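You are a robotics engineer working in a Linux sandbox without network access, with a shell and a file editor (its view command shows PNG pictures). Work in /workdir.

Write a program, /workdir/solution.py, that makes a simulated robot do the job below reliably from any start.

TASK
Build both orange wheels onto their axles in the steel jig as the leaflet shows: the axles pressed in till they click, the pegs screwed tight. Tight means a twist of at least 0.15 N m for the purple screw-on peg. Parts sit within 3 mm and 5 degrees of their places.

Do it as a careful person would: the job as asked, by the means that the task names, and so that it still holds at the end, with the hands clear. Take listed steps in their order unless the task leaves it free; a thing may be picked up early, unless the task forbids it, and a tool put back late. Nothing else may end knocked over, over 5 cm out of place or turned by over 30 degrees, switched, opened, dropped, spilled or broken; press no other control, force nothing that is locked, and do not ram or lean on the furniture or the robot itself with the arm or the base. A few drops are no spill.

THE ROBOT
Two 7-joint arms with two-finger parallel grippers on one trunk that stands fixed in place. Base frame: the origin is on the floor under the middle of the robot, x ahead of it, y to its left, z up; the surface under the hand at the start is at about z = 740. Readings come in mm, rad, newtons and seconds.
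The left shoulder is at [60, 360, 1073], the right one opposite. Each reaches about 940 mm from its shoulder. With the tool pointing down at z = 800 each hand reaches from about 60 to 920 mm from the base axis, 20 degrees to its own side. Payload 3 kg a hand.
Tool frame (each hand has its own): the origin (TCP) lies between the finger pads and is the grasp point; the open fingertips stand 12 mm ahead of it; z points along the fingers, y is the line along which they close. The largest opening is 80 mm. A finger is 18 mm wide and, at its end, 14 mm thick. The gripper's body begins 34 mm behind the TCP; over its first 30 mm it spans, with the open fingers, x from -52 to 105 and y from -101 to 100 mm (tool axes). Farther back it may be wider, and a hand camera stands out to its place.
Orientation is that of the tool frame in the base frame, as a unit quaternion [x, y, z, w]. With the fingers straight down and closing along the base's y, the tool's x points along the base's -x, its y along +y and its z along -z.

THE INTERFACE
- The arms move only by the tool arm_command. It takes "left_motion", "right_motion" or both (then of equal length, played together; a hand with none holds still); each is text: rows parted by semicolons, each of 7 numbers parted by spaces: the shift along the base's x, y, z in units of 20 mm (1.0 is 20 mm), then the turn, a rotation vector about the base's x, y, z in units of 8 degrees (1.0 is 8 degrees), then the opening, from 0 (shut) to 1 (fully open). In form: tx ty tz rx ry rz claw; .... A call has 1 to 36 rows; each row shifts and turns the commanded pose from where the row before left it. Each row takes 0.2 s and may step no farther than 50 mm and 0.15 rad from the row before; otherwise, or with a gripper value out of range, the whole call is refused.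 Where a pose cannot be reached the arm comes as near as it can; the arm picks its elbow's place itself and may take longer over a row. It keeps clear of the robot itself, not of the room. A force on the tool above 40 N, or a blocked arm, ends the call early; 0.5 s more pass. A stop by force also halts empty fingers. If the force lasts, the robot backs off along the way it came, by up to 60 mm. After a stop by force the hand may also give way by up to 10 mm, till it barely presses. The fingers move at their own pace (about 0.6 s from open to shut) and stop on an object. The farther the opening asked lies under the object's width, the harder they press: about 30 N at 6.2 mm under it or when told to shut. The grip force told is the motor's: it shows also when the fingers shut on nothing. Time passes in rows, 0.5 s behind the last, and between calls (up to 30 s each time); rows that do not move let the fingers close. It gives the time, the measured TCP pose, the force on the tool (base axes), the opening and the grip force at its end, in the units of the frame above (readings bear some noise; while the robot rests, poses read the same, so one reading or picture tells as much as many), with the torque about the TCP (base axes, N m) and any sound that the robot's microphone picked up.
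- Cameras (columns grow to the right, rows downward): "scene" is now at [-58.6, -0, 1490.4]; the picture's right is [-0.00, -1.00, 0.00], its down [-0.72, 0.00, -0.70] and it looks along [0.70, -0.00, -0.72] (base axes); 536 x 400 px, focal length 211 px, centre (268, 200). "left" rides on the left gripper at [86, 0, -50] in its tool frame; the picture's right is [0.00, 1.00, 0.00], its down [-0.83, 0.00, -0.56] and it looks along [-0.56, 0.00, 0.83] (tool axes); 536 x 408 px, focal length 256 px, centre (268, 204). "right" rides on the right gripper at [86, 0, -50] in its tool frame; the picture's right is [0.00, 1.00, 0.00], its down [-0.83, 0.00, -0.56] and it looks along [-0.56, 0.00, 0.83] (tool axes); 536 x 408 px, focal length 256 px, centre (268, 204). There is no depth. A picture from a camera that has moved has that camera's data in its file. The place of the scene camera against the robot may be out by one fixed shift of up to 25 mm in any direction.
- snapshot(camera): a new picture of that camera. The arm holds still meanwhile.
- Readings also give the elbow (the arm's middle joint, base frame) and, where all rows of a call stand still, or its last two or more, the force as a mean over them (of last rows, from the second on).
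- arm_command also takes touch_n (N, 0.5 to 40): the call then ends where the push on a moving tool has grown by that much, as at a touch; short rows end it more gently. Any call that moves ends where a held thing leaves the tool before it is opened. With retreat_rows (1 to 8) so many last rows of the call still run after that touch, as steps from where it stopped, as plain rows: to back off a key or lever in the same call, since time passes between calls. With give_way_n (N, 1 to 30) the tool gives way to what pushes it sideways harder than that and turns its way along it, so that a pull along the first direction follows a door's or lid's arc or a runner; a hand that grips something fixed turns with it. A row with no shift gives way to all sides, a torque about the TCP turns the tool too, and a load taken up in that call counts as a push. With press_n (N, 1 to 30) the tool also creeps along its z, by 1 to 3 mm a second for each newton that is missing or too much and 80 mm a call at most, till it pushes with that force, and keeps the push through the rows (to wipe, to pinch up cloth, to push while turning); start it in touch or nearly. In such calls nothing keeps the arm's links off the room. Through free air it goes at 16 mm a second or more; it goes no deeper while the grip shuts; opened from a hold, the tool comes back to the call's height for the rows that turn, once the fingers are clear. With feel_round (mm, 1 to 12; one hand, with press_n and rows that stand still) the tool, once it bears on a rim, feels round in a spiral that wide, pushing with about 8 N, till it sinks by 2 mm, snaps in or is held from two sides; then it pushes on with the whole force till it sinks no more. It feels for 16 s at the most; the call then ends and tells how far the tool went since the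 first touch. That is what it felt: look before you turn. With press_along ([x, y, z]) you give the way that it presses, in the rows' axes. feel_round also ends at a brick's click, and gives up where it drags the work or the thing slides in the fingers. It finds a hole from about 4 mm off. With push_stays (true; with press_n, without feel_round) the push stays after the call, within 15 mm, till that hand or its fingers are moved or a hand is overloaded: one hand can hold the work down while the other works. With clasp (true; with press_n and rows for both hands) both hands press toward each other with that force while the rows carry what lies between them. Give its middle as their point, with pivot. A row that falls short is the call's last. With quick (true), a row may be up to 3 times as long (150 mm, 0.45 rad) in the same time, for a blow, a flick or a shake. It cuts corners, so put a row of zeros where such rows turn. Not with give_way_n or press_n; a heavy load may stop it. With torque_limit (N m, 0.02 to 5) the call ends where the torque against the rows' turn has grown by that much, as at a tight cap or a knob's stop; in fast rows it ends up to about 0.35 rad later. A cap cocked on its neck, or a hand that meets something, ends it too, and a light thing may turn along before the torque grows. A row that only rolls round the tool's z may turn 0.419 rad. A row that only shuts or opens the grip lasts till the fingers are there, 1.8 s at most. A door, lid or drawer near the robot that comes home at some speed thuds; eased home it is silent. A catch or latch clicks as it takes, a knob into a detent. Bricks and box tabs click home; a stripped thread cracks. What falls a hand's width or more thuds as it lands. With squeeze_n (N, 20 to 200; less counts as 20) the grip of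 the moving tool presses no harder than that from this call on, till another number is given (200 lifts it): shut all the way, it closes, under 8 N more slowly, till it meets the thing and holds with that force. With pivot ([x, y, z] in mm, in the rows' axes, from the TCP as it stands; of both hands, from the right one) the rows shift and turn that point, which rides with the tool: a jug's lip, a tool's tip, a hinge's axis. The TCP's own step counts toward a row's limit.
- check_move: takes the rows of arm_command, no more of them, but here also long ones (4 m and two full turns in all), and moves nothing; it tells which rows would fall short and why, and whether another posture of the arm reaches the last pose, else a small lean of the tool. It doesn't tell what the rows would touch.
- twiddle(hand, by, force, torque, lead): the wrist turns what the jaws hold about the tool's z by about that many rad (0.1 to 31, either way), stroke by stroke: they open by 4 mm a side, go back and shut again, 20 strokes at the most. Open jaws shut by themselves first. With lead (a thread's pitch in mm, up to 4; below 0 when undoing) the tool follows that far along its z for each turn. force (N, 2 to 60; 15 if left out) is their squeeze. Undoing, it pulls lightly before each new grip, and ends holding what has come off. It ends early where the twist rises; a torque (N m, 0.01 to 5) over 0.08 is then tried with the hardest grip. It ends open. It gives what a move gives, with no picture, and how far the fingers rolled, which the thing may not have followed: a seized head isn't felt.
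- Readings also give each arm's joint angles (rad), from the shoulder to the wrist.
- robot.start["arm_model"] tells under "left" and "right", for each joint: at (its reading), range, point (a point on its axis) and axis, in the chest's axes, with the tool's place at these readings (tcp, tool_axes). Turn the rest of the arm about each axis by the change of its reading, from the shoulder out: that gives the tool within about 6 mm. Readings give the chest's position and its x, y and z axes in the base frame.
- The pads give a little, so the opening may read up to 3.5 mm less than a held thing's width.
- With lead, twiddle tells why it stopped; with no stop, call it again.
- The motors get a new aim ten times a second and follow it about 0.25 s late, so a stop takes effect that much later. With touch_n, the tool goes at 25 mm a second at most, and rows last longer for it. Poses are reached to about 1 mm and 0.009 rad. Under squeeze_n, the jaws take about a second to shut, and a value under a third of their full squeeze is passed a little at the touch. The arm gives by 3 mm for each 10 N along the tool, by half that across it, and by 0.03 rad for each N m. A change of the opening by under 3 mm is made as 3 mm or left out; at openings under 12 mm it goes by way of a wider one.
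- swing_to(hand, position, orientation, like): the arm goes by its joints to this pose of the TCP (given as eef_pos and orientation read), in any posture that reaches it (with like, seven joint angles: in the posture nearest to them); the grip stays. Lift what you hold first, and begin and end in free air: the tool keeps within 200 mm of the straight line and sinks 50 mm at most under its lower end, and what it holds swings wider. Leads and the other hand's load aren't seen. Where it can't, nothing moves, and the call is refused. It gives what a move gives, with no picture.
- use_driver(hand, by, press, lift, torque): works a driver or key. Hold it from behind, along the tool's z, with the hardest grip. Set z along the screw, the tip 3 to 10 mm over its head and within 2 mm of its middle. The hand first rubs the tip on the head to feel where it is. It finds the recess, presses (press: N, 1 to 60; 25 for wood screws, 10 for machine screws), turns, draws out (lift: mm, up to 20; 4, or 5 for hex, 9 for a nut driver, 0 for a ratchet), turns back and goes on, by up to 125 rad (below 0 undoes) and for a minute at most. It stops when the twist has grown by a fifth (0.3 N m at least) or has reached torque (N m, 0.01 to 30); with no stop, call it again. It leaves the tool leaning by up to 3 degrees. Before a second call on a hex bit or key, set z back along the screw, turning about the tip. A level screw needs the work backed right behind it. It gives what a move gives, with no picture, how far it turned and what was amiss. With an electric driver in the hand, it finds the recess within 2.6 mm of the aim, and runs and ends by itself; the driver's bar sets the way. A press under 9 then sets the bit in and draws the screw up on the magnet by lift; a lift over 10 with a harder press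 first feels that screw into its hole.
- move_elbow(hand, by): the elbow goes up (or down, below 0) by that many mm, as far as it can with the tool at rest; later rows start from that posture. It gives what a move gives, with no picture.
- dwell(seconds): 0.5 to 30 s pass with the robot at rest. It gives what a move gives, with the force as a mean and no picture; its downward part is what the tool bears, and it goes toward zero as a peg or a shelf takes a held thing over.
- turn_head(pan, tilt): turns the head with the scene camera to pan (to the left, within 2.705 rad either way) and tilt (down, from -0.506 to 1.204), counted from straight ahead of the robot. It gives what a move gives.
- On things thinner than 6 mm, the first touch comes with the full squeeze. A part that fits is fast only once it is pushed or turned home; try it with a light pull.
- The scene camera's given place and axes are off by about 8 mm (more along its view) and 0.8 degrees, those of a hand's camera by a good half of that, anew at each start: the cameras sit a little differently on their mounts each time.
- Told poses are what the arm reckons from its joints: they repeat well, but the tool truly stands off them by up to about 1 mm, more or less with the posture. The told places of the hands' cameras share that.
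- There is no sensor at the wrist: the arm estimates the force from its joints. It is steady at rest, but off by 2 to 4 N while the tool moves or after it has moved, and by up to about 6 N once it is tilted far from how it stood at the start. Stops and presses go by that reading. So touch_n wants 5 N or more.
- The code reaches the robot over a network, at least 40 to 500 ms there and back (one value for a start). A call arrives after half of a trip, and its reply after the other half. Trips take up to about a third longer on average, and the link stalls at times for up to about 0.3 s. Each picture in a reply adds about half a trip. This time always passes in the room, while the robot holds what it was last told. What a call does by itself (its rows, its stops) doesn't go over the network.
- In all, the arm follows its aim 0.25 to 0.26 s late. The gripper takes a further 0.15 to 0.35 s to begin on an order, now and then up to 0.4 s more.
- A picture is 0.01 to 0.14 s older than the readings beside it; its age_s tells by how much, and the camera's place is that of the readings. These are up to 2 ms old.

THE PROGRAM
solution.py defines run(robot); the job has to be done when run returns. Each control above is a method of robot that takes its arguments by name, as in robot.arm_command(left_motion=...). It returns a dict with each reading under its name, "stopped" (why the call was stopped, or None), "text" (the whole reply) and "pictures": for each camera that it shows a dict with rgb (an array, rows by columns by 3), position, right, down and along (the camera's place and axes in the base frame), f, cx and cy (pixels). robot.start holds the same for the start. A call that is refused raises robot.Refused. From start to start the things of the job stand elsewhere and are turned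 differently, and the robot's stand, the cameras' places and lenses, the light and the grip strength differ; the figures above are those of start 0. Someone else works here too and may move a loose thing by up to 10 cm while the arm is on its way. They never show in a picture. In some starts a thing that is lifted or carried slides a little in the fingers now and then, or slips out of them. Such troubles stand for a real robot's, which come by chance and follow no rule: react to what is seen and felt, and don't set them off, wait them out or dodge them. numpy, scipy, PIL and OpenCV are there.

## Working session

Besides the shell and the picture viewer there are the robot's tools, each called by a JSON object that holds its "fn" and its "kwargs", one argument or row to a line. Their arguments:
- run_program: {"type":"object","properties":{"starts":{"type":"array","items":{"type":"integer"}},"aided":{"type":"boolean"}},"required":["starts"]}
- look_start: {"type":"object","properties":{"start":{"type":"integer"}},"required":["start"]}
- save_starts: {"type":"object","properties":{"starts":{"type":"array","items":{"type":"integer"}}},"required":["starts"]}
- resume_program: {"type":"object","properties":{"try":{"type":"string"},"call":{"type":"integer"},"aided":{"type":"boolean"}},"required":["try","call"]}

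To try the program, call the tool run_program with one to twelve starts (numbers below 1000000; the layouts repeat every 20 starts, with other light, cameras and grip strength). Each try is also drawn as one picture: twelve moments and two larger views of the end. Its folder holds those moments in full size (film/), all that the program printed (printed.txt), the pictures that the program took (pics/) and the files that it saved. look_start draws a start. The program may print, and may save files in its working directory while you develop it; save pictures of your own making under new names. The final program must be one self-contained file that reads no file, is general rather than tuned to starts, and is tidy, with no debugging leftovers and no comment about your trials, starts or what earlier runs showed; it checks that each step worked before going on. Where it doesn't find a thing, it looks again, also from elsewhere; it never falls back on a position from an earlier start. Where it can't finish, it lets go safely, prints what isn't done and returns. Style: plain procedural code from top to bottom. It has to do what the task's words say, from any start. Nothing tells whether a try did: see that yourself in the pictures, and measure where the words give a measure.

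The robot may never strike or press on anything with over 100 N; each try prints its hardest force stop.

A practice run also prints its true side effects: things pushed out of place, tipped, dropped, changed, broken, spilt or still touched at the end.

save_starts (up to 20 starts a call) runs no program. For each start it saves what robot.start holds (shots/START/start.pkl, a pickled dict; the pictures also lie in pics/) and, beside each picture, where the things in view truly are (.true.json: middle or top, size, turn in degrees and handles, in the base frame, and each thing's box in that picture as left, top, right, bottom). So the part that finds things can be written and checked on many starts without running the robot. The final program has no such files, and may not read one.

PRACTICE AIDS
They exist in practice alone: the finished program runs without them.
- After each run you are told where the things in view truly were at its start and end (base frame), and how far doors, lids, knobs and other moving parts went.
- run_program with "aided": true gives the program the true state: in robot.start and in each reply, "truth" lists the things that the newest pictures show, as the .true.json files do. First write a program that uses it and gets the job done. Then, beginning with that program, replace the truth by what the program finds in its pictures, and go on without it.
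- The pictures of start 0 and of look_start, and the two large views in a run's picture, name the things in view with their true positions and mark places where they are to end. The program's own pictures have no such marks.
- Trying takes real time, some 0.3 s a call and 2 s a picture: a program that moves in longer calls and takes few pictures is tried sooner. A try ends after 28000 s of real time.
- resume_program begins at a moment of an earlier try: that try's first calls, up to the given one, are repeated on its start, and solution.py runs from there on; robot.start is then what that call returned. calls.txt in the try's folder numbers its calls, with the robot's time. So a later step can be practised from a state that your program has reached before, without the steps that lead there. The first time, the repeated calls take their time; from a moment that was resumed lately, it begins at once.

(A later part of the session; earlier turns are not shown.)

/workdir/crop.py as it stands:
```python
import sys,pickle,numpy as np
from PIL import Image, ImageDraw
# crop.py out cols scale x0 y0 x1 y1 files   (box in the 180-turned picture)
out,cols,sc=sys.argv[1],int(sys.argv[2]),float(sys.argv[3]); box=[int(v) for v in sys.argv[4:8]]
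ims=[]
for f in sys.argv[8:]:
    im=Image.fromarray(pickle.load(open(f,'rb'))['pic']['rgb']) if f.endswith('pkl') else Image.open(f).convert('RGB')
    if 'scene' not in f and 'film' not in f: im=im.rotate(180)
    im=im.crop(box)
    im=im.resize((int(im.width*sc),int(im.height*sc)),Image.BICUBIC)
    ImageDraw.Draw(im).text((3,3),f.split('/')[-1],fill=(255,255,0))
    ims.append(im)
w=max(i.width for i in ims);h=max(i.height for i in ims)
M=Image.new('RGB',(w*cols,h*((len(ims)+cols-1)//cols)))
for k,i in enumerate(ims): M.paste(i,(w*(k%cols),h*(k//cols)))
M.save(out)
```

```bash
cd /workdir; D=$(ls -d runs/* | tail -1); echo $D; grep -v -E '^(right_|chest|head|left_elbow|left_joint)' $D/printed.txt | cut -c1-420
```

```text
runs/006_start0
r  [564.6 106.  804. ] e [-0.1  0.  -0.1] [0. 0. 0.] F [2.3, -0.5, -1.0] g 35.1 0.1 t 47.3 2  
r  [566. 106. 870.] e [ 0.2 -0.7 -0.5] [ 0. -2.  6.] F [1.1, -0.2, -0.9] g 35.1 0.0 t 48.2 3  
  snap 1 bear_done [('spacer', [566.0, 106.0, 788.0], [783.0, 792.0], 0), ('bearing', [566.0, 106.0, 796.0], [792.0, 799.0], 0), ('axle', [566.0, 106.0, 805.0], [775.0, 836.0], 0)]
r  [ 521. -299.  880.] e [-0.4 -0.1  0. ] [ 0. -2.  6.] F [1.1, 0.4, 0.5] g 30.0 0.1 t 51.9 7  
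r  [ 521. -299.  801.] e [-0.6 -0.5  0.1] [ 0. -2.  6.] F [1.2, 0.9, 0.1] g 30.0 0.1 t 53.6 9  
  snap 2 tube_above []
r {'touch_n': 6} [ 521. -299.  771.] e [-0.2 -0.3 -0.2] [ 0. -2.  6.] F [2.6, -0.2, 0.2] g 30.0 0.1 t 55.5 11  
r  [ 521. -299.  771.] e [-0.1 -0.4 -0.6] [ 0. -2.  6.] F [1.6, -0.4, 1.1] g 11.6 29.8 t 56.7 13  
  snap 3 tube_grip []
r  [ 521. -299.  880.] e [-0.8 -0.6 -0.8] [0. 0. 6.] F [2.3, -1.8, -2.3] g 11.6 29.6 t 58.4 15  
r  [566. 106. 880.] e [-0.4 -0.9  0. ] [ 0. -2.  4.] F [-0.5, -2.2, -0.6] g 11.6 30.1 t 61.2 21  
r  [566. 106. 852.] e [-0.6 -0.4  0.5] [ 2. -2.  6.] F [1.6, 1.1, -1.5] g 11.6 29.8 t 62.4 24  
  snap 4 tube_over [('spacer', [566.0, 106.0, 788.0], [783.0, 792.0], 0), ('bearing', [566.0, 106.0, 796.0], [792.0, 799.0], 0), ('tube', [566.0, 106.0, 847.0], [842.0, 852.0], 0), ('axle', [566.0, 106.0, 805.0], [775.0, 836.0], 0)]
r {'touch_n': 6} [566. 106. 812.] e [-0.2 -0.1  0.7] [ 2. -2.  6.] F [2.8, -1.0, -2.1] g 11.6 30.6 t 64.7 35  
r  [566. 106. 812.] e [-0.1 -0.1  0.2] [ 0. -2.  6.] F [3.2, -0.2, -2.4] g 29.4 0.0 t 65.9 39  
r  [566. 106. 870.] e [-0.7 -0.6 -0.3] [ 0. -2.  6.] F [0.0, 0.9, -1.1] g 29.4 0.1 t 66.8 41  
  snap 5 tube_done [('spacer', [566.0, 106.0, 787.0], [783.0, 792.0], 0), ('bearing', [566.0, 106.0, 795.0], [792.0, 799.0], 0), ('tube', [566.0, 106.0, 804.0], [799.0, 809.0], 0), ('axle', [566.0, 106.0, 805.0], [775.0, 836.0], 0)]
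r  [ 696. -199.  890.] e [-0.9 -0.1 -0.2] [ 4. -2.  8.] F [0.7, 0.4, -0.6] g 23.6 0.1 t 69.3 46  
r  [ 696. -199.  810.] e [-0.9 -0.6  0.5] [ 2. -2.  4.] F [1.2, 0.2, -2.1] g 23.6 0.2 t 70.3 48  
  snap 6 wheel_above []
r {'touch_n': 6} [ 696. -199.  780.] e [-1.  -0.7 13.3] [ 0. -2.  6.] F [1.3, -0.2, -0.1] g 23.6 0.3 t 72.0 56 stopped in row 5 (right hand): the force on the tool changed by as muc 
r  [ 696.  -199.   793.3] e [-1.  -0.6  0.5] [ 0. -2.  6.] F [1.3, -0.6, 0.4] g 0.0 22.6 t 73.2 65  
  snap 7 wheel_grip []
r  [ 696. -199.  890.] e [-1.  -0.4 -0.6] [ 0. -2.  6.] F [1.5, -1.8, -3.0] g 0.0 22.6 t 74.7 72  
r  [566. 151. 890.] e [-1.  -0.8  0. ] [-4. -2.  4.] F [2.3, -1.0, -0.3] g 0.0 23.6 t 77.3 76  
  snap 8 wheel_high [('spacer', [566.0, 106.0, 787.0], [783.0, 792.0], 0), ('bearing', [566.0, 106.0, 795.0], [792.0, 799.0], 0), ('tube', [566.0, 106.0, 804.0], [799.0, 809.0], 0), ('axle', [566.0, 106.0, 805.0], [775.0, 836.0], 0)]
r  [566. 151. 860.] e [-1.1 -0.1  0.1] [ 0. -2.  6.] F [2.2, -0.4, -0.3] g 0.0 23.0 t 78.6 80  
  snap 9 wheel_over [('spacer', [566.0, 106.0, 787.0], [783.0, 792.0], 0), ('bearing', [566.0, 106.0, 795.0], [792.0, 799.0], 0), ('tube', [566.0, 106.0, 804.0], [799.0, 809.0], 0), ('axle', [566.0, 106.0, 805.0], [775.0, 836.0], 0)]
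r {'touch_n': 6} [566. 151. 805.] e [-0.5 -0.8  0.4] [ 0. -2.  6.] F [2.1, -0.6, -0.7] g 0.0 23.0 t 82.1 86  
  snap 10 wheel_touch [('spacer', [566.0, 106.0, 787.0], [783.0, 792.0], 0), ('bearing', [566.0, 106.0, 795.0], [792.0, 799.0], 0), ('tube', [566.0, 106.0, 804.0], [799.0, 809.0], 0), ('axle', [566.0, 106.0, 805.0], [775.0, 836.0], 0)]
r  [566. 151. 805.] e [-0.6 -0.8  0.3] [ 0. -2.  6.] F [2.1, -0.7, -0.7] g 23.9 0.1 t 83.4 90  
  snap 11 wheel_open [('spacer', [566.0, 106.0, 787.0], [783.0, 792.0], 0), ('bearing', [566.0, 106.0, 795.0], [792.0, 799.0], 0), ('tube', [566.0, 106.0, 804.0], [799.0, 809.0], 0), ('axle', [566.0, 106.0, 805.0], [775.0, 836.0], 0)]
r  [566. 151. 880.] e [-0.5 -0.7  0.2] [ 0. -2.  6.] F [0.8, -0.6, -0.2] g 23.9 0.0 t 85.1 94  
r  [566. 106. 880.] e [-0.4 -0.6  0. ] [ 2. -2.  6.] F [1.1, -0.1, -0.8] g 40.1 0.0 t 86.1 95  
  snap 12 wheel_done [('spacer', [566.0, 106.0, 787.0], [783.0, 792.0], 0), ('bearing', [566.0, 106.0, 795.0], [792.0, 799.0], 0), ('tube', [566.0, 106.0, 804.0], [799.0, 809.0], 0), ('axle', [566.0, 106.0, 805.0], [775.0, 836.0], 0)]
r  [ 521. -229.  880.] e [-0.2 -0.5  0.9] [ 4. -4.  6.] F [2.2, 0.5, -2.2] g 40.1 0.1 t 88.5 101  
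r  [ 521.  -229.   804.5] e [-0.4 -0.6  0.7] [ 0. -2.  4.] F [0.4, 1.5, -1.4] g 40.1 0.1 t 89.5 103  
  snap 13 bear2_above []
r {'touch_n': 6} [ 521.  -229.   774.5] e [-0.7 -0.7  0.2] [ 0. -2.  4.] F [1.3, 0.9, -1.2] g 40.1 0.1 t 91.4 107  
r  [ 521.  -229.   774.5] e [-0.8 -0.7  0.1] [ 0. -2.  4.] F [1.3, 0.7, -1.4] g 20.9 29.6 t 92.8 111  
  snap 14 bear2_grip []
r  [ 521. -229.  880.] e [-1.  -0.9  0.3] [ 0. -2.  4.] F [2.3, -0.8, -2.7] g 20.9 30.2 t 94.5 118  
r  [566. 106. 880.] e [ 0.1 -0.4  0.2] [-2. -2.  4.] F [-0.1, -0.7, -1.3] g 20.9 30.0 t 96.9 124  
r  [566. 106. 855.] e [-0.9  0.   0.6] [ 0. -2.  4.] F [1.4, 0.5, 0.2] g 20.9 29.9 t 98.1 127  
  snap 15 bear2_over [('spacer', [566.0, 106.0, 787.0], [783.0, 792.0], 0), ('bearing', [566.0, 106.0, 795.0], [792.0, 799.0], 0), ('bearing', [566.0, 106.0, 844.0], [841.0, 848.0], 0), ('tube', [566.0, 106.0, 804.0], [799.0, 809.0], 0), ('axle', [566.0, 106.0, 805.0], [775.0, 836.0], 0)]
r {'touch_n': 6} [566. 106. 820.] e [-0.4  0.   3.4] [ 0. -2.  4.] F [2.0, -1.6, -1.5] g 20.9 29.8 t 100.4 142 stopped in row 7 (right hand): the force on the tool changed by as muc 
  snap 16 bear2_touch [('spacer', [566.0, 106.0, 787.0], [783.0, 792.0], 0), ('bearing', [566.0, 106.0, 795.0], [792.0, 799.0], 0), ('bearing', [566.0, 106.0, 812.0], [809.0, 816.0], 0), ('tube', [566.0, 106.0, 804.0], [799.0, 809.0], 0), ('axle', [566.0, 106.0, 805.0], [775.0, 836.0], 0)]
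r  [566.  106.  824.4] e [-0.7 -0.4 -0.1] [ 2. -2.  4.] F [1.9, 2.5, -1.2] g 20.9 30.1 t 101.3 151  
r  [566.  106.  824.4] e [-0.5 -0.6 -0.2] [ 2. -2.  4.] F [1.9, 0.1, -0.2] g 35.0 0.0 t 102.5 155  
r  [566. 106. 880.] e [-1.  -1.  -0.1] [ 0. -2.  4.] F [1.9, -1.1, -1.8] g 35.0 0.1 t 103.5 157  
  snap 17 bear2_done [('spacer', [566.0, 106.0, 787.0], [783.0, 792.0], 0), ('bearing', [566.0, 106.0, 795.0], [792.0, 799.0], 0), ('bearing', [566.0, 106.0, 812.0], [809.0, 816.0], 0), ('axle', [566.0, 106.0, 805.0], [775.0, 836.0], 0)]
r  [ 566. -260.  900.] e [-1.  -1.5  0. ] [ 4. -4.  6.] F [1.2, 1.1, -1.4] g 59.9 0.0 t 106.2 161  
l  [596. 231. 880.] e [-0.8  0.4 -0.2] [ 2. -4.  2.] F [1.6, 2.2, 1.7] g 35.3 0.0 t 107.8 164  
l  [596.  231.  802.5] e [-0.1  0.6 -0.2] [ 2. -2.  4.] F [1.0, 1.1, -0.2] g 35.3 0.1 t 108.8 166  
  snap 18 gold2_above [('spacer', [566.0, 106.0, 787.0], [783.0, 792.0], 0), ('bearing', [566.0, 106.0, 795.0], [792.0, 799.0], 0), ('bearing', [566.0, 106.0, 812.0], [809.0, 816.0], 0), ('axle', [566.0, 106.0, 805.0], [775.0, 836.0], 0)]
l {'touch_n': 6} [596.  231.  772.5] e [-0.6 -0.5  0.1] [ 2. -4.  2.] F [1.7, 0.9, 0.2] g 35.3 0.1 t 110.7 169  
l  [596.  231.  772.5] e [-0.6 -0.5 -0.1] [ 2. -4.  2.] F [1.7, 0.9, 0.0] g 15.0 30.1 t 111.8 172  
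  snap 19 gold2_grip [('spacer', [566.0, 106.0, 787.0], [783.0, 792.0], 0), ('bearing', [566.0, 106.0, 795.0], [792.0, 799.0], 0), ('bearing', [566.0, 106.0, 812.0], [809.0, 816.0], 0), ('axle', [566.0, 106.0, 805.0], [775.0, 836.0], 0)]
l  [596. 231. 880.] e [-0.1  0.1 -0.1] [0. 2. 0.] F [1.0, 0.2, -2.6] g 15.0 30.1 t 113.5 177  
l  [566. 106. 880.] e [-1.   0.4 -0.2] [2. 2. 0.] F [1.4, 1.0, -0.1] g 15.0 30.2 t 114.9 180  
l  [566. 106. 855.] e [-0.5  0.2  0.1] [0. 2. 0.] F [1.2, -0.6, -0.2] g 15.0 30.0 t 116.1 183  
  snap 20 gold2_over [('spacer', [566.0, 106.0, 847.0], [843.0, 852.0], 0), ('spacer', [566.0, 106.0, 787.0], [783.0, 792.0], 0), ('bearing', [566.0, 106.0, 795.0], [792.0, 799.0], 0), ('bearing', [566.0, 106.0, 812.0], [809.0, 816.0], 0), ('tube', [566.0, 106.0, 804.0], [799.0, 809.0], 0), ('axle', [566.0, 106.0, 805.0], [775.0, 836.0], 0)]
l {'touch_n': 6} [566. 106. 820.] e [-0.1  0.3  8.2] [0. 2. 0.] F [1.2, 1.1, 0.1] g 15.0 29.5 t 118.3 190 stopped in row 7 (left hand): the force on the tool changed by as much 
l  [566.  106.  829.2] e [-0.4  0.4 -0.2] [2. 2. 0.] F [1.5, 0.5, -1.3] g 15.0 29.6 t 119.0 194  
l  [566.  106.  829.2] e [-0.4  0.4 -0.1] [2. 2. 0.] F [1.4, 0.4, -1.2] g 35.1 0.0 t 120.2 196  
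l  [566. 106. 880.] e [-0.5  0.5 -0.1] [0. 2. 0.] F [1.9, 0.0, -1.5] g 35.1 0.0 t 121.2 197  
  snap 21 gold2_done [('spacer', [566.0, 106.0, 820.0], [816.0, 825.0], 0), ('spacer', [566.0, 106.0, 787.0], [783.0, 792.0], 0), ('bearing', [566.0, 106.0, 795.0], [792.0, 799.0], 0), ('bearing', [566.0, 106.0, 812.0], [809.0, 816.0], 0), ('axle', [566.0, 106.0, 805.0], [775.0, 836.0], 0)]
l  [683. 411. 920.] e [-0.5  0.6 -0.7] [-2.  4. -2.] F [2.5, -1.7, -2.1] g 50.2 0.1 t 123.7 200  
l  [683. 411. 818.] e [-0.2  0.  -0.1] [-2.  1.  2.] F [1.3, 1.2, 0.4] g 50.2 0.1 t 124.9 201  
  snap 22 peg_above [('spacer', [566.0, 106.0, 820.0], [816.0, 825.0], 0), ('spacer', [566.0, 106.0, 787.0], [783.0, 792.0], 0), ('bearing', [566.0, 106.0, 795.0], [792.0, 799.0], 0), ('bearing', [566.0, 106.0, 812.0], [809.0, 816.0], 0), ('axle', [566.0, 106.0, 805.0], [775.0, 836.0], 0)]
l {'touch_n': 6} [683. 411. 788.] e [-0.3  0.4 -0.9] [-2.  1.  4.] F [1.8, 1.2, 0.3] g 50.2 0.1 t 126.8 204  
l  [683. 411. 788.] e [-0.3  0.3 -0.9] [-1.  3. -4.] F [0.6, 1.0, 0.0] g 34.8 29.7 t 128.5 208  
  snap 23 peg_grip [('spacer', [566.0, 106.0, 820.0], [816.0, 825.0], 0), ('spacer', [566.0, 106.0, 787.0], [783.0, 792.0], 0), ('bearing', [566.0, 106.0, 795.0], [792.0, 799.0], 0), ('bearing', [566.0, 106.0, 812.0], [809.0, 816.0], 0), ('axle', [566.0, 106.0, 805.0], [775.0, 836.0], 0)]
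l  [683. 411. 920.] e [-1.1  0.8 -0.5] [-1.  3. -4.] F [2.5, -0.1, -1.5] g 34.8 30.3 t 130.5 215  
l  [566. 106. 920.] e [-0.3  0.4 -0.1] [ 0.  4. -8.] F [2.9, 2.4, -2.6] g 34.8 30.2 t 132.9 221  
l  [566. 106. 880.] e [-0.6  0.1 -0.3] [0. 4. 0.] F [2.6, 2.1, 0.4] g 34.8 30.7 t 134.3 226  
  snap 24 peg_over [('spacer', [566.0, 106.0, 820.0], [816.0, 825.0], 0), ('spacer', [566.0, 106.0, 787.0], [783.0, 792.0], 0), ('bearing', [566.0, 106.0, 795.0], [792.0, 799.0], 0), ('bearing', [566.0, 106.0, 812.0], [809.0, 816.0], 0), ('axle', [566.0, 106.0, 805.0], [775.0, 836.0], 0), ('peg', [566.0, 106.0, 867.0], [844.0, 890.0], 0)]
l {'touch_n': 6} [566. 106. 855.] e [-0.4  0.2 12.8] [0. 4. 0.] F [2.0, 0.7, 1.9] g 34.8 29.7 t 136.6 237 stopped in row 8 (left hand): the force on the tool changed by as much 
  snap 25 peg_touch [('spacer', [566.0, 106.0, 820.0], [816.0, 825.0], 0), ('spacer', [566.0, 106.0, 787.0], [783.0, 792.0], 0), ('bearing', [566.0, 106.0, 795.0], [792.0, 799.0], 0), ('bearing', [566.0, 106.0, 812.0], [809.0, 816.0], 0), ('tube', [566.0, 106.0, 804.0], [799.0, 809.0], 0), ('axle', [566.0, 106.0, 805.0], [775.0, 836.0], 0), ('peg', [566.0, 106.0, 855.0], [832.0, 879.0], 0)]
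l  [566.  106.  867.8] e [-0.8  0.4 -4.2] [  -0.  -19. 1969.] F [1.9, 0.8, -0.9] g 53.8 0.1 t 204.0 485  [('fingers rolled', 20.001), ('strokes', 7)]
time_s: 204.0
left_eef_pos: [565.2, 106.4, 863.6]
left_orientation: [0.833, -0.553, 0.0, -0.008]
left_wrist_force: [1.9, 0.8, -0.9]
left_mean force: [1.99, 0.89, -0.95]
left_ft_torque: [-0.14, 0.19, -0.03]
left_finger_gap: 53.8
left_grasp_force: 0.1
fingers rolled: 20.001
strokes: 7
  snap 26 peg_tw [('spacer', [566.0, 106.0, 820.0], [816.0, 825.0], 0), ('spacer', [566.0, 106.0, 787.0], [783.0, 792.0], 0), ('bearing', [566.0, 106.0, 795.0], [792.0, 799.0], 0), ('bearing', [566.0, 106.0, 812.0], [809.0, 816.0], 0), ('tube', [566.0, 106.0, 804.0], [799.0, 809.0], 0), ('axle', [566.0, 106.0, 805.0], [775.0, 836.0], 0), ('peg', [566.0, 106.0, 851.0], [828.0, 874.0], 0)]
l  [566.  106.  867.8] e [-0.7  0.8 -6.1] [  -0.   -2. 1786.] F [0.7, 0.2, -0.4] g 53.8 0.1 t 268.3 770  [('fingers rolled', 15.882), ('strokes', 6)]
time_s: 268.3
left_eef_pos: [565.3, 106.8, 861.7]
left_orientation: [0.779, -0.627, 0.0, -0.001]
left_wrist_force: [0.7, 0.2, -0.4]
left_mean force: [0.86, 0.25, -0.52]
left_ft_torque: [-0.02, 0.18, -0.02]
left_finger_gap: 53.8
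left_grasp_force: 0.1
fingers rolled: 15.882
strokes: 6
  snap 27 peg_tw [('spacer', [566.0, 106.0, 821.0], [816.0, 825.0], 0), ('spacer', [566.0, 106.0, 788.0], [783.0, 792.0], 0), ('bearing', [566.0, 106.0, 796.0], [792.0, 799.0], 0), ('bearing', [566.0, 106.0, 813.0], [809.0, 816.0], 0), ('tube', [566.0, 106.0, 804.0], [799.0, 809.0], 0), ('axle', [566.0, 106.0, 805.0], [775.0, 836.0], 0), ('peg', [566.0, 106.0, 848.0], [825.0, 871.0], 0)]
l  [566.  106.  867.8] e [-1.1  0.2 -6.1] [    8.     3. -2755.] F [1.9, -0.1, 0.6] g 53.2 0.1 t 294.2 829 the twist at the wrist rose to the torque asked for [('fingers rolled', 2.251), ('strokes', 3)]
time_s: 294.2
left_eef_pos: [564.9, 106.2, 861.7]
left_orientation: [0.981, 0.192, 0.003, -0.001]
left_wrist_force: [1.9, -0.1, 0.6]
left_mean force: [1.71, -0.08, 0.64]
left_ft_torque: [0.17, 0.41, -0.11]
left_finger_gap: 53.2
left_grasp_force: 0.1
fingers rolled: 2.251
strokes: 3
stopped: the twist at the wrist rose to the torque asked for
  snap 28 peg_tw [('spacer', [566.0, 106.0, 820.0], [816.0, 825.0], 0), ('spacer', [566.0, 106.0, 788.0], [783.0, 792.0], 0), ('bearing', [566.0, 106.0, 795.0], [792.0, 799.0], 0), ('bearing', [566.0, 106.0, 813.0], [809.0, 816.0], 0), ('tube', [566.0, 106.0, 804.0], [799.0, 809.0], 0), ('axle', [566.0, 106.0, 805.0], [775.0, 836.0], 0), ('peg', [566.0, 106.0, 848.0], [825.0, 871.0], 0)]
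```

```bash
cd /workdir; D=runs/006_start0; python3 crop.py pics/a.png 2 2.8 180 20 480 260 $D/s006* $D/s007*; python3 crop.py pics/b.png 1 4 140 125 400 365 runs/003_start0/pics/015_left.png; python3 -c "
from PIL import Image
a=Image.open('pics/a.png');b=Image.open('pics/b.png').resize((728,672))
m=Image.new('RGB',(a.width,a.height*2));m.paste(a,(0,0));m.paste(b,(0,a.height))
import pickle
c=Image.fromarray(pickle.load(open('$D/s024_peg_over.pkl','rb'))['pic']['rgb']).rotate(180).crop((130,0,430,220)).resize((916,672),Image.BICUBIC);m.paste(c,(740,a.height));m.save('pics/a.png')"
```

```text
(no output)
```

View /workdir/pics/a.png

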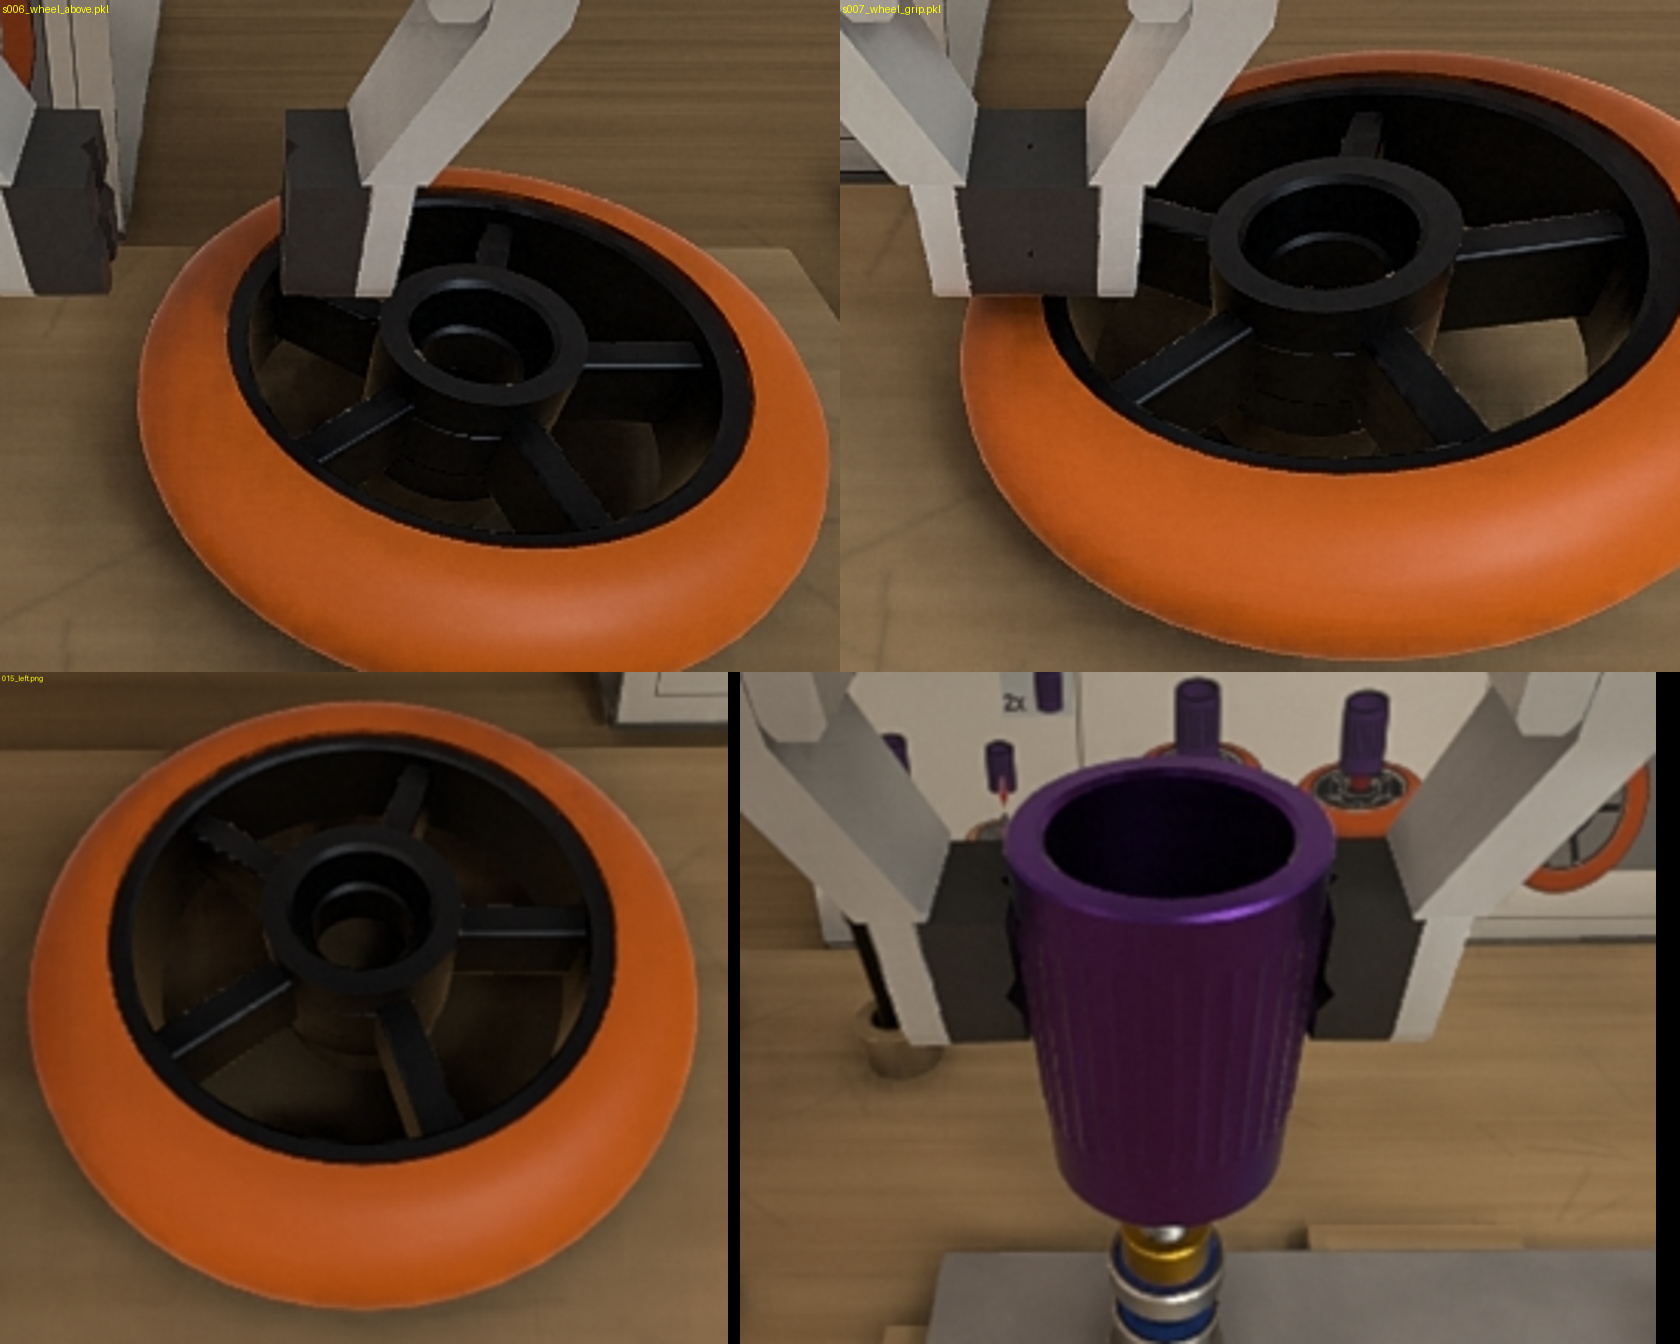

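```bash
cd /workdir; cat > aided.py <<'E'
import numpy as np, pickle, time
from scipy.spatial.transform import Rotation as Rot
DOWN = Rot.from_quat([0,1,0,0]); Z=np.array([0,0,1.])
S = {}
SIDE={'left':1,'right':-1}
def ori(yaw=0, pitch=0):
    return Rot.from_euler('z',yaw,degrees=True)*Rot.from_euler('y',-pitch,degrees=True)*DOWN
def pos(h): return np.array(S['r'][h+'_eef_pos'],float)
def rot(h): return Rot.from_quat(S['r'][h+'_orientation'])
def init(robot):
    S['robot']=robot; S['r']=robot.start; S['n']=0; S['t']=time.time(); S['truth']=robot.start['truth']
    for h in SIDE: S[h]=dict(p=pos(h),R=rot(h),n=np.ones(6),gap=80)
def txt(rows): return '; '.join(' '.join('%.5f'%v for v in r) for r in rows)
def go(h,pts,R=None,gap=None,step=45,hold=0,**kw):
    a=S[h]; R=a['R'] if R is None else R
    if gap is not None: a['gap']=gap
    pts=np.atleast_2d(pts).astype(float); rows=[]; p=a['p']
    legs=np.diff(np.vstack([p,pts]),axis=0); long=np.argmax(np.linalg.norm(legs[:,:2],axis=1))
    for k,d in enumerate(legs):
        w=(R*a['R'].inv()).as_rotvec()*(k==long)
        n=int(max(1,np.ceil(np.linalg.norm(d)/step),np.ceil(np.linalg.norm(w)/0.145)))
        rows+=[list(d/n/20)+list(np.degrees(w)/n/8)+[a['gap']/80]]*n
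    rows+=[[0]*6+[a['gap']/80]]*hold
    r=S['r']=S['robot'].arm_command(**{h+'_motion':txt(rows)},**kw)
    a['p']=pts[-1].copy(); a['R']=R
    e=np.r_[pos(h)-a['p'],(rot(h)*R.inv()).as_rotvec()]
    ex=[(k,v) for k,v in r.items() if k not in S['robot'].start and 'joints allow' not in k and 'mean' not in k and k!='truth' and 'stopped' not in k]
    print(h[0],kw or '',np.round(a['p'],1),'e',np.round(e[:3],1),np.round(e[3:]*1000),'F',r[h+'_wrist_force'],'g',r[h+'_finger_gap'],r[h+'_grasp_force'],'t',r['time_s'],'%.0f'%(time.time()-S['t']),(r['stopped'] or '')[:110],ex or '')
    if r['stopped'] or 'press_n' in kw:
        a['p'][2]=pos(h)[2]; a['n'][2]=0
        if not kw: a['p']=pos(h); a['R']=rot(h); a['n'][:]=0
    elif not kw and np.abs(legs).sum()>10:
        if np.abs(e[:3][a['n'][:3]>0]).max(initial=0)>3: a['n'][:]=0
        a['n']=np.minimum(a['n']+1,10); c=e/a['n']
        a['p']+=c[:3]; a['R']=Rot.from_rotvec(c[3:])*a['R']
    return r
def jaws(h,gap): return go(h,S[h]['p'],gap=gap)
def snap(h,tag=''):
    r=S['robot'].snapshot(camera=h); S['n']+=1; S['truth']=r['truth']
    pickle.dump(dict(pic=r['pictures'][h],hand=h,tag=tag,read={k:v for k,v in S['r'].items() if k!='pictures'},truth=r['truth']),open('s%03d_%s.pkl'%(S['n'],tag),'wb'))
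def near(name,p):
    c=[t for t in S['truth'] if name in t['name']]
    if not c: return None
    t=min(c,key=lambda t:np.linalg.norm(np.array(t['centre'])-p))
    return t['centre'],t['foot_top_z'],t['tilt'],t['yaw']
def stretch(h,p,R):
    sh=np.array([60,360*SIDE[h],1073.]); z=R.apply([0,0,1]); w=p-207*z-sh
    side=w-z*(w@z)
    return np.linalg.norm(w-88*side/np.linalg.norm(side))
def radial(h,p): return np.degrees(np.arctan2(p[1]-360*SIDE[h],p[0]-60))
def shape(gap):
    P=[(x,s*(gap/2+y),z) for s in(1,-1) for x in(-10,0,10) for y,z in((0,12),(15,12),(16,-6),(23,-15),(31,-25))]
    P+=[(x,y,-34) for x in(-35,0,35) for y in range(-100,101,20)]+[(x,y,-34) for x in(-52,55,80,105) for y in(-30,0,30)]
    P+=[(86*t,0,-50*t) for t in(.2,.35,.5,.65,.8)]
    return np.array(P,float)
def clear(p,R,gap,obs):
    P=R.apply(shape(gap))+p
    return min(np.hypot(np.maximum(np.linalg.norm(P[:,:2]-c[:2],axis=1)-r,0),np.maximum(P[:,2]-c[2],0)).min() for c,r in obs)
#        dia  h   grip depth of fingertip under the top
K={'silver short':(8,61,26),'black':(8,73,30),'gold':(16,9,8.5),'red':(16,15,13),'bearing':(22,7,6.5),'tube':(12,10,9),'scooter':(30,24,4.2),'peg':(35,46,22)}
def run(robot):
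    init(robot)
    T=[]
    def note():
        for t in S['truth']:
            if 'foot_top_z' in t and not any(u['name']==t['name'] and np.linalg.norm(np.subtract(u['centre'],t['centre']))<5 for u in T): T.append(t)
    note()
    for h in SIDE: go(h,(540,230*SIDE[h],1090),ori()); snap(h,'high'); note()
    snap('scene','scene'); note()
    W=sorted([t['centre'] for t in T if 'scooter' in t['name']],key=lambda c:-c[1])
    J=np.mean(W,axis=0)-[130,0,0]; J[2]=0
    for h in SIDE:
        s=SIDE[h]
        for k,(d,yaw,pitch,z,gap) in enumerate([((-20,260),0,0,940,80),((30,250),-50,0,885,80),((40,290),40,0,885,30),((40,60),-10,0,900,80)]):
            go(h,J+[d[0],s*d[1],z],ori(s*yaw,pitch),gap,hold=1); snap(h,'survey%d'%k); note()
        go(h,J+[-40,s*320,920],ori())
    seats={'left':J+[0,70,775],'right':J+[0,-70,775]}; tips={'left':836,'right':848}
    level={'left':783,'right':783}
    jobs=[('silver short','right','left'),('black','left','right'),('gold','right','left'),('red','left','right')]
    for n in('bearing','tube','scooter','bearing'): jobs+=[(n,'left','left'),(n,'right','right')]
    jobs+=[('gold','left','left'),('red','right','right'),('peg','left','left'),('peg','right','right')]
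    for name,h,st in jobs:
        dia,H,depth=K[name]; tag=name.split()[0]; print('==',name,h,st)
        t=max([t for t in T if name in t['name']],key=lambda t:t['centre'][1]*SIDE[h]); T.remove(t)
        top=np.r_[t['centre'][:2],t['foot_top_z'][1]]
        obs=[(np.r_[u['centre'][:2],u['foot_top_z'][1]],u['size'][0]/2) for u in T if any(k in u['name'] for k in K)]+[(np.r_[seats[k][:2],tips[k]],5) for k in SIDE]
        gap=dia+(5 if name=='scooter' else 12)
        A=seats[st]*[1,1,0]; yp=radial(h,A)
        best=None
        for pitch in range(0,26,2):
            if stretch(h,A+Z*815,ori(yp,pitch))>695: continue
            for yaw in range(-75,76,15):
                R=ori(radial(h,top)+yaw,pitch); p=top-Z*depth-R.apply([0,0,12])
                if stretch(h,p,R)>697: continue
                c=pitch+abs(yaw)/15+4*max(0,8-clear(p,R,gap,obs))
                if best is None or c<best[0]: best=c,R,pitch,yaw
        c,R,pitch,yaw=best; print('cost',c,'pitch',pitch,'yaw',yaw)
        off=-Z*(depth-9*np.sin(np.radians(pitch))*(name=='scooter'))-R.apply([0,0,12])   # TCP minus part top
        if depth>12: off=-Z*(depth-9)-R.apply([0,0,3])
        p=top+off; up=900
        go(h,[np.r_[p[:2],up],p+Z*70],R,max(gap,45),hold=1); snap(h,tag+'_far'); 
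        n=near(name,top-Z*H/2); print('  true',n)
        if n and 2<np.linalg.norm(np.array(n[0][:2])-top[:2]) and name=='peg':
            print('MOVED'); top=np.r_[n[0][:2],n[1][1]]; p=top+off; go(h,p+Z*70)
        go(h,p+Z*(depth+8),R,gap,hold=1); snap(h,tag+'_above'); print('  true',near(name,top-Z*H/2))
        go(h,p,step=5,touch_n=7)
        jaws(h,0); snap(h,tag+'_grip'); off=pos(h)-top; off-=R.apply([0,1,0])*(R.apply([0,1,0])@off)
        R2=ori(yp,pitch); off=(R2*R.inv()).apply(off)
        axle=dia==8
        mouth=782 if axle else tips[st]
        q=A+Z*(mouth+H)+off; up=max(q[2]+15,(852 if h!=st and name!='silver short' else 805)+H+off[2])
        go(h,[np.r_[p[:2],up],np.r_[q[:2],up],q+Z*14],R2,step=35,hold=1); snap(h,tag+'_over'); print('  true',near(name,A+Z*(mouth+H/2+14)),'expected',pos(h)-off-Z*H/2)
        if S['r'][h+'_finger_gap']<3:
            print('LOST'); go(h,np.r_[(p[:2]+q[:2])/2,960],ori(),80); snap(h,tag+'_lost'); print([t for t in S['truth'] if name in t['name']]); go(h,J+[-40,SIDE[h]*320,920],ori()); continue
        go(h,q+Z*3)
        seat=775 if axle else level[st]-(17 if name=='scooter' else 0)
        e=A+Z*(seat+H)+off-Z*3
        if not axle and name!='peg': e[2]=max(e[2],tips[st]-29)
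        go(h,e,step=4,touch_n=7); print('  bottom at',pos(h)[2]-off[2]-H,'seat',seat)
        if axle:
            for f in(10,14,18,22,26,30):
                r=go(h,S[h]['p'],hold=5,press_n=f,press_along=[0,0,-1])
                if r.get('heard'): break
            go(h,S[h]['p']+Z*f*.4); S[h]['n'][2]=0
        elif name!='scooter': level[st]+=H
        jaws(h,gap)
        go(h,np.r_[q[:2],tips[st]+(70 if name=='peg' else 35)]); snap(h,tag+'_done'); print('  true',near(name,A+Z*(seat+H/2)))
        go(h,[np.r_[q[:2],920],J+[-40,SIDE[h]*320,920]],ori())
E
cp aided.py solution.py
```

```text
(no output)
```

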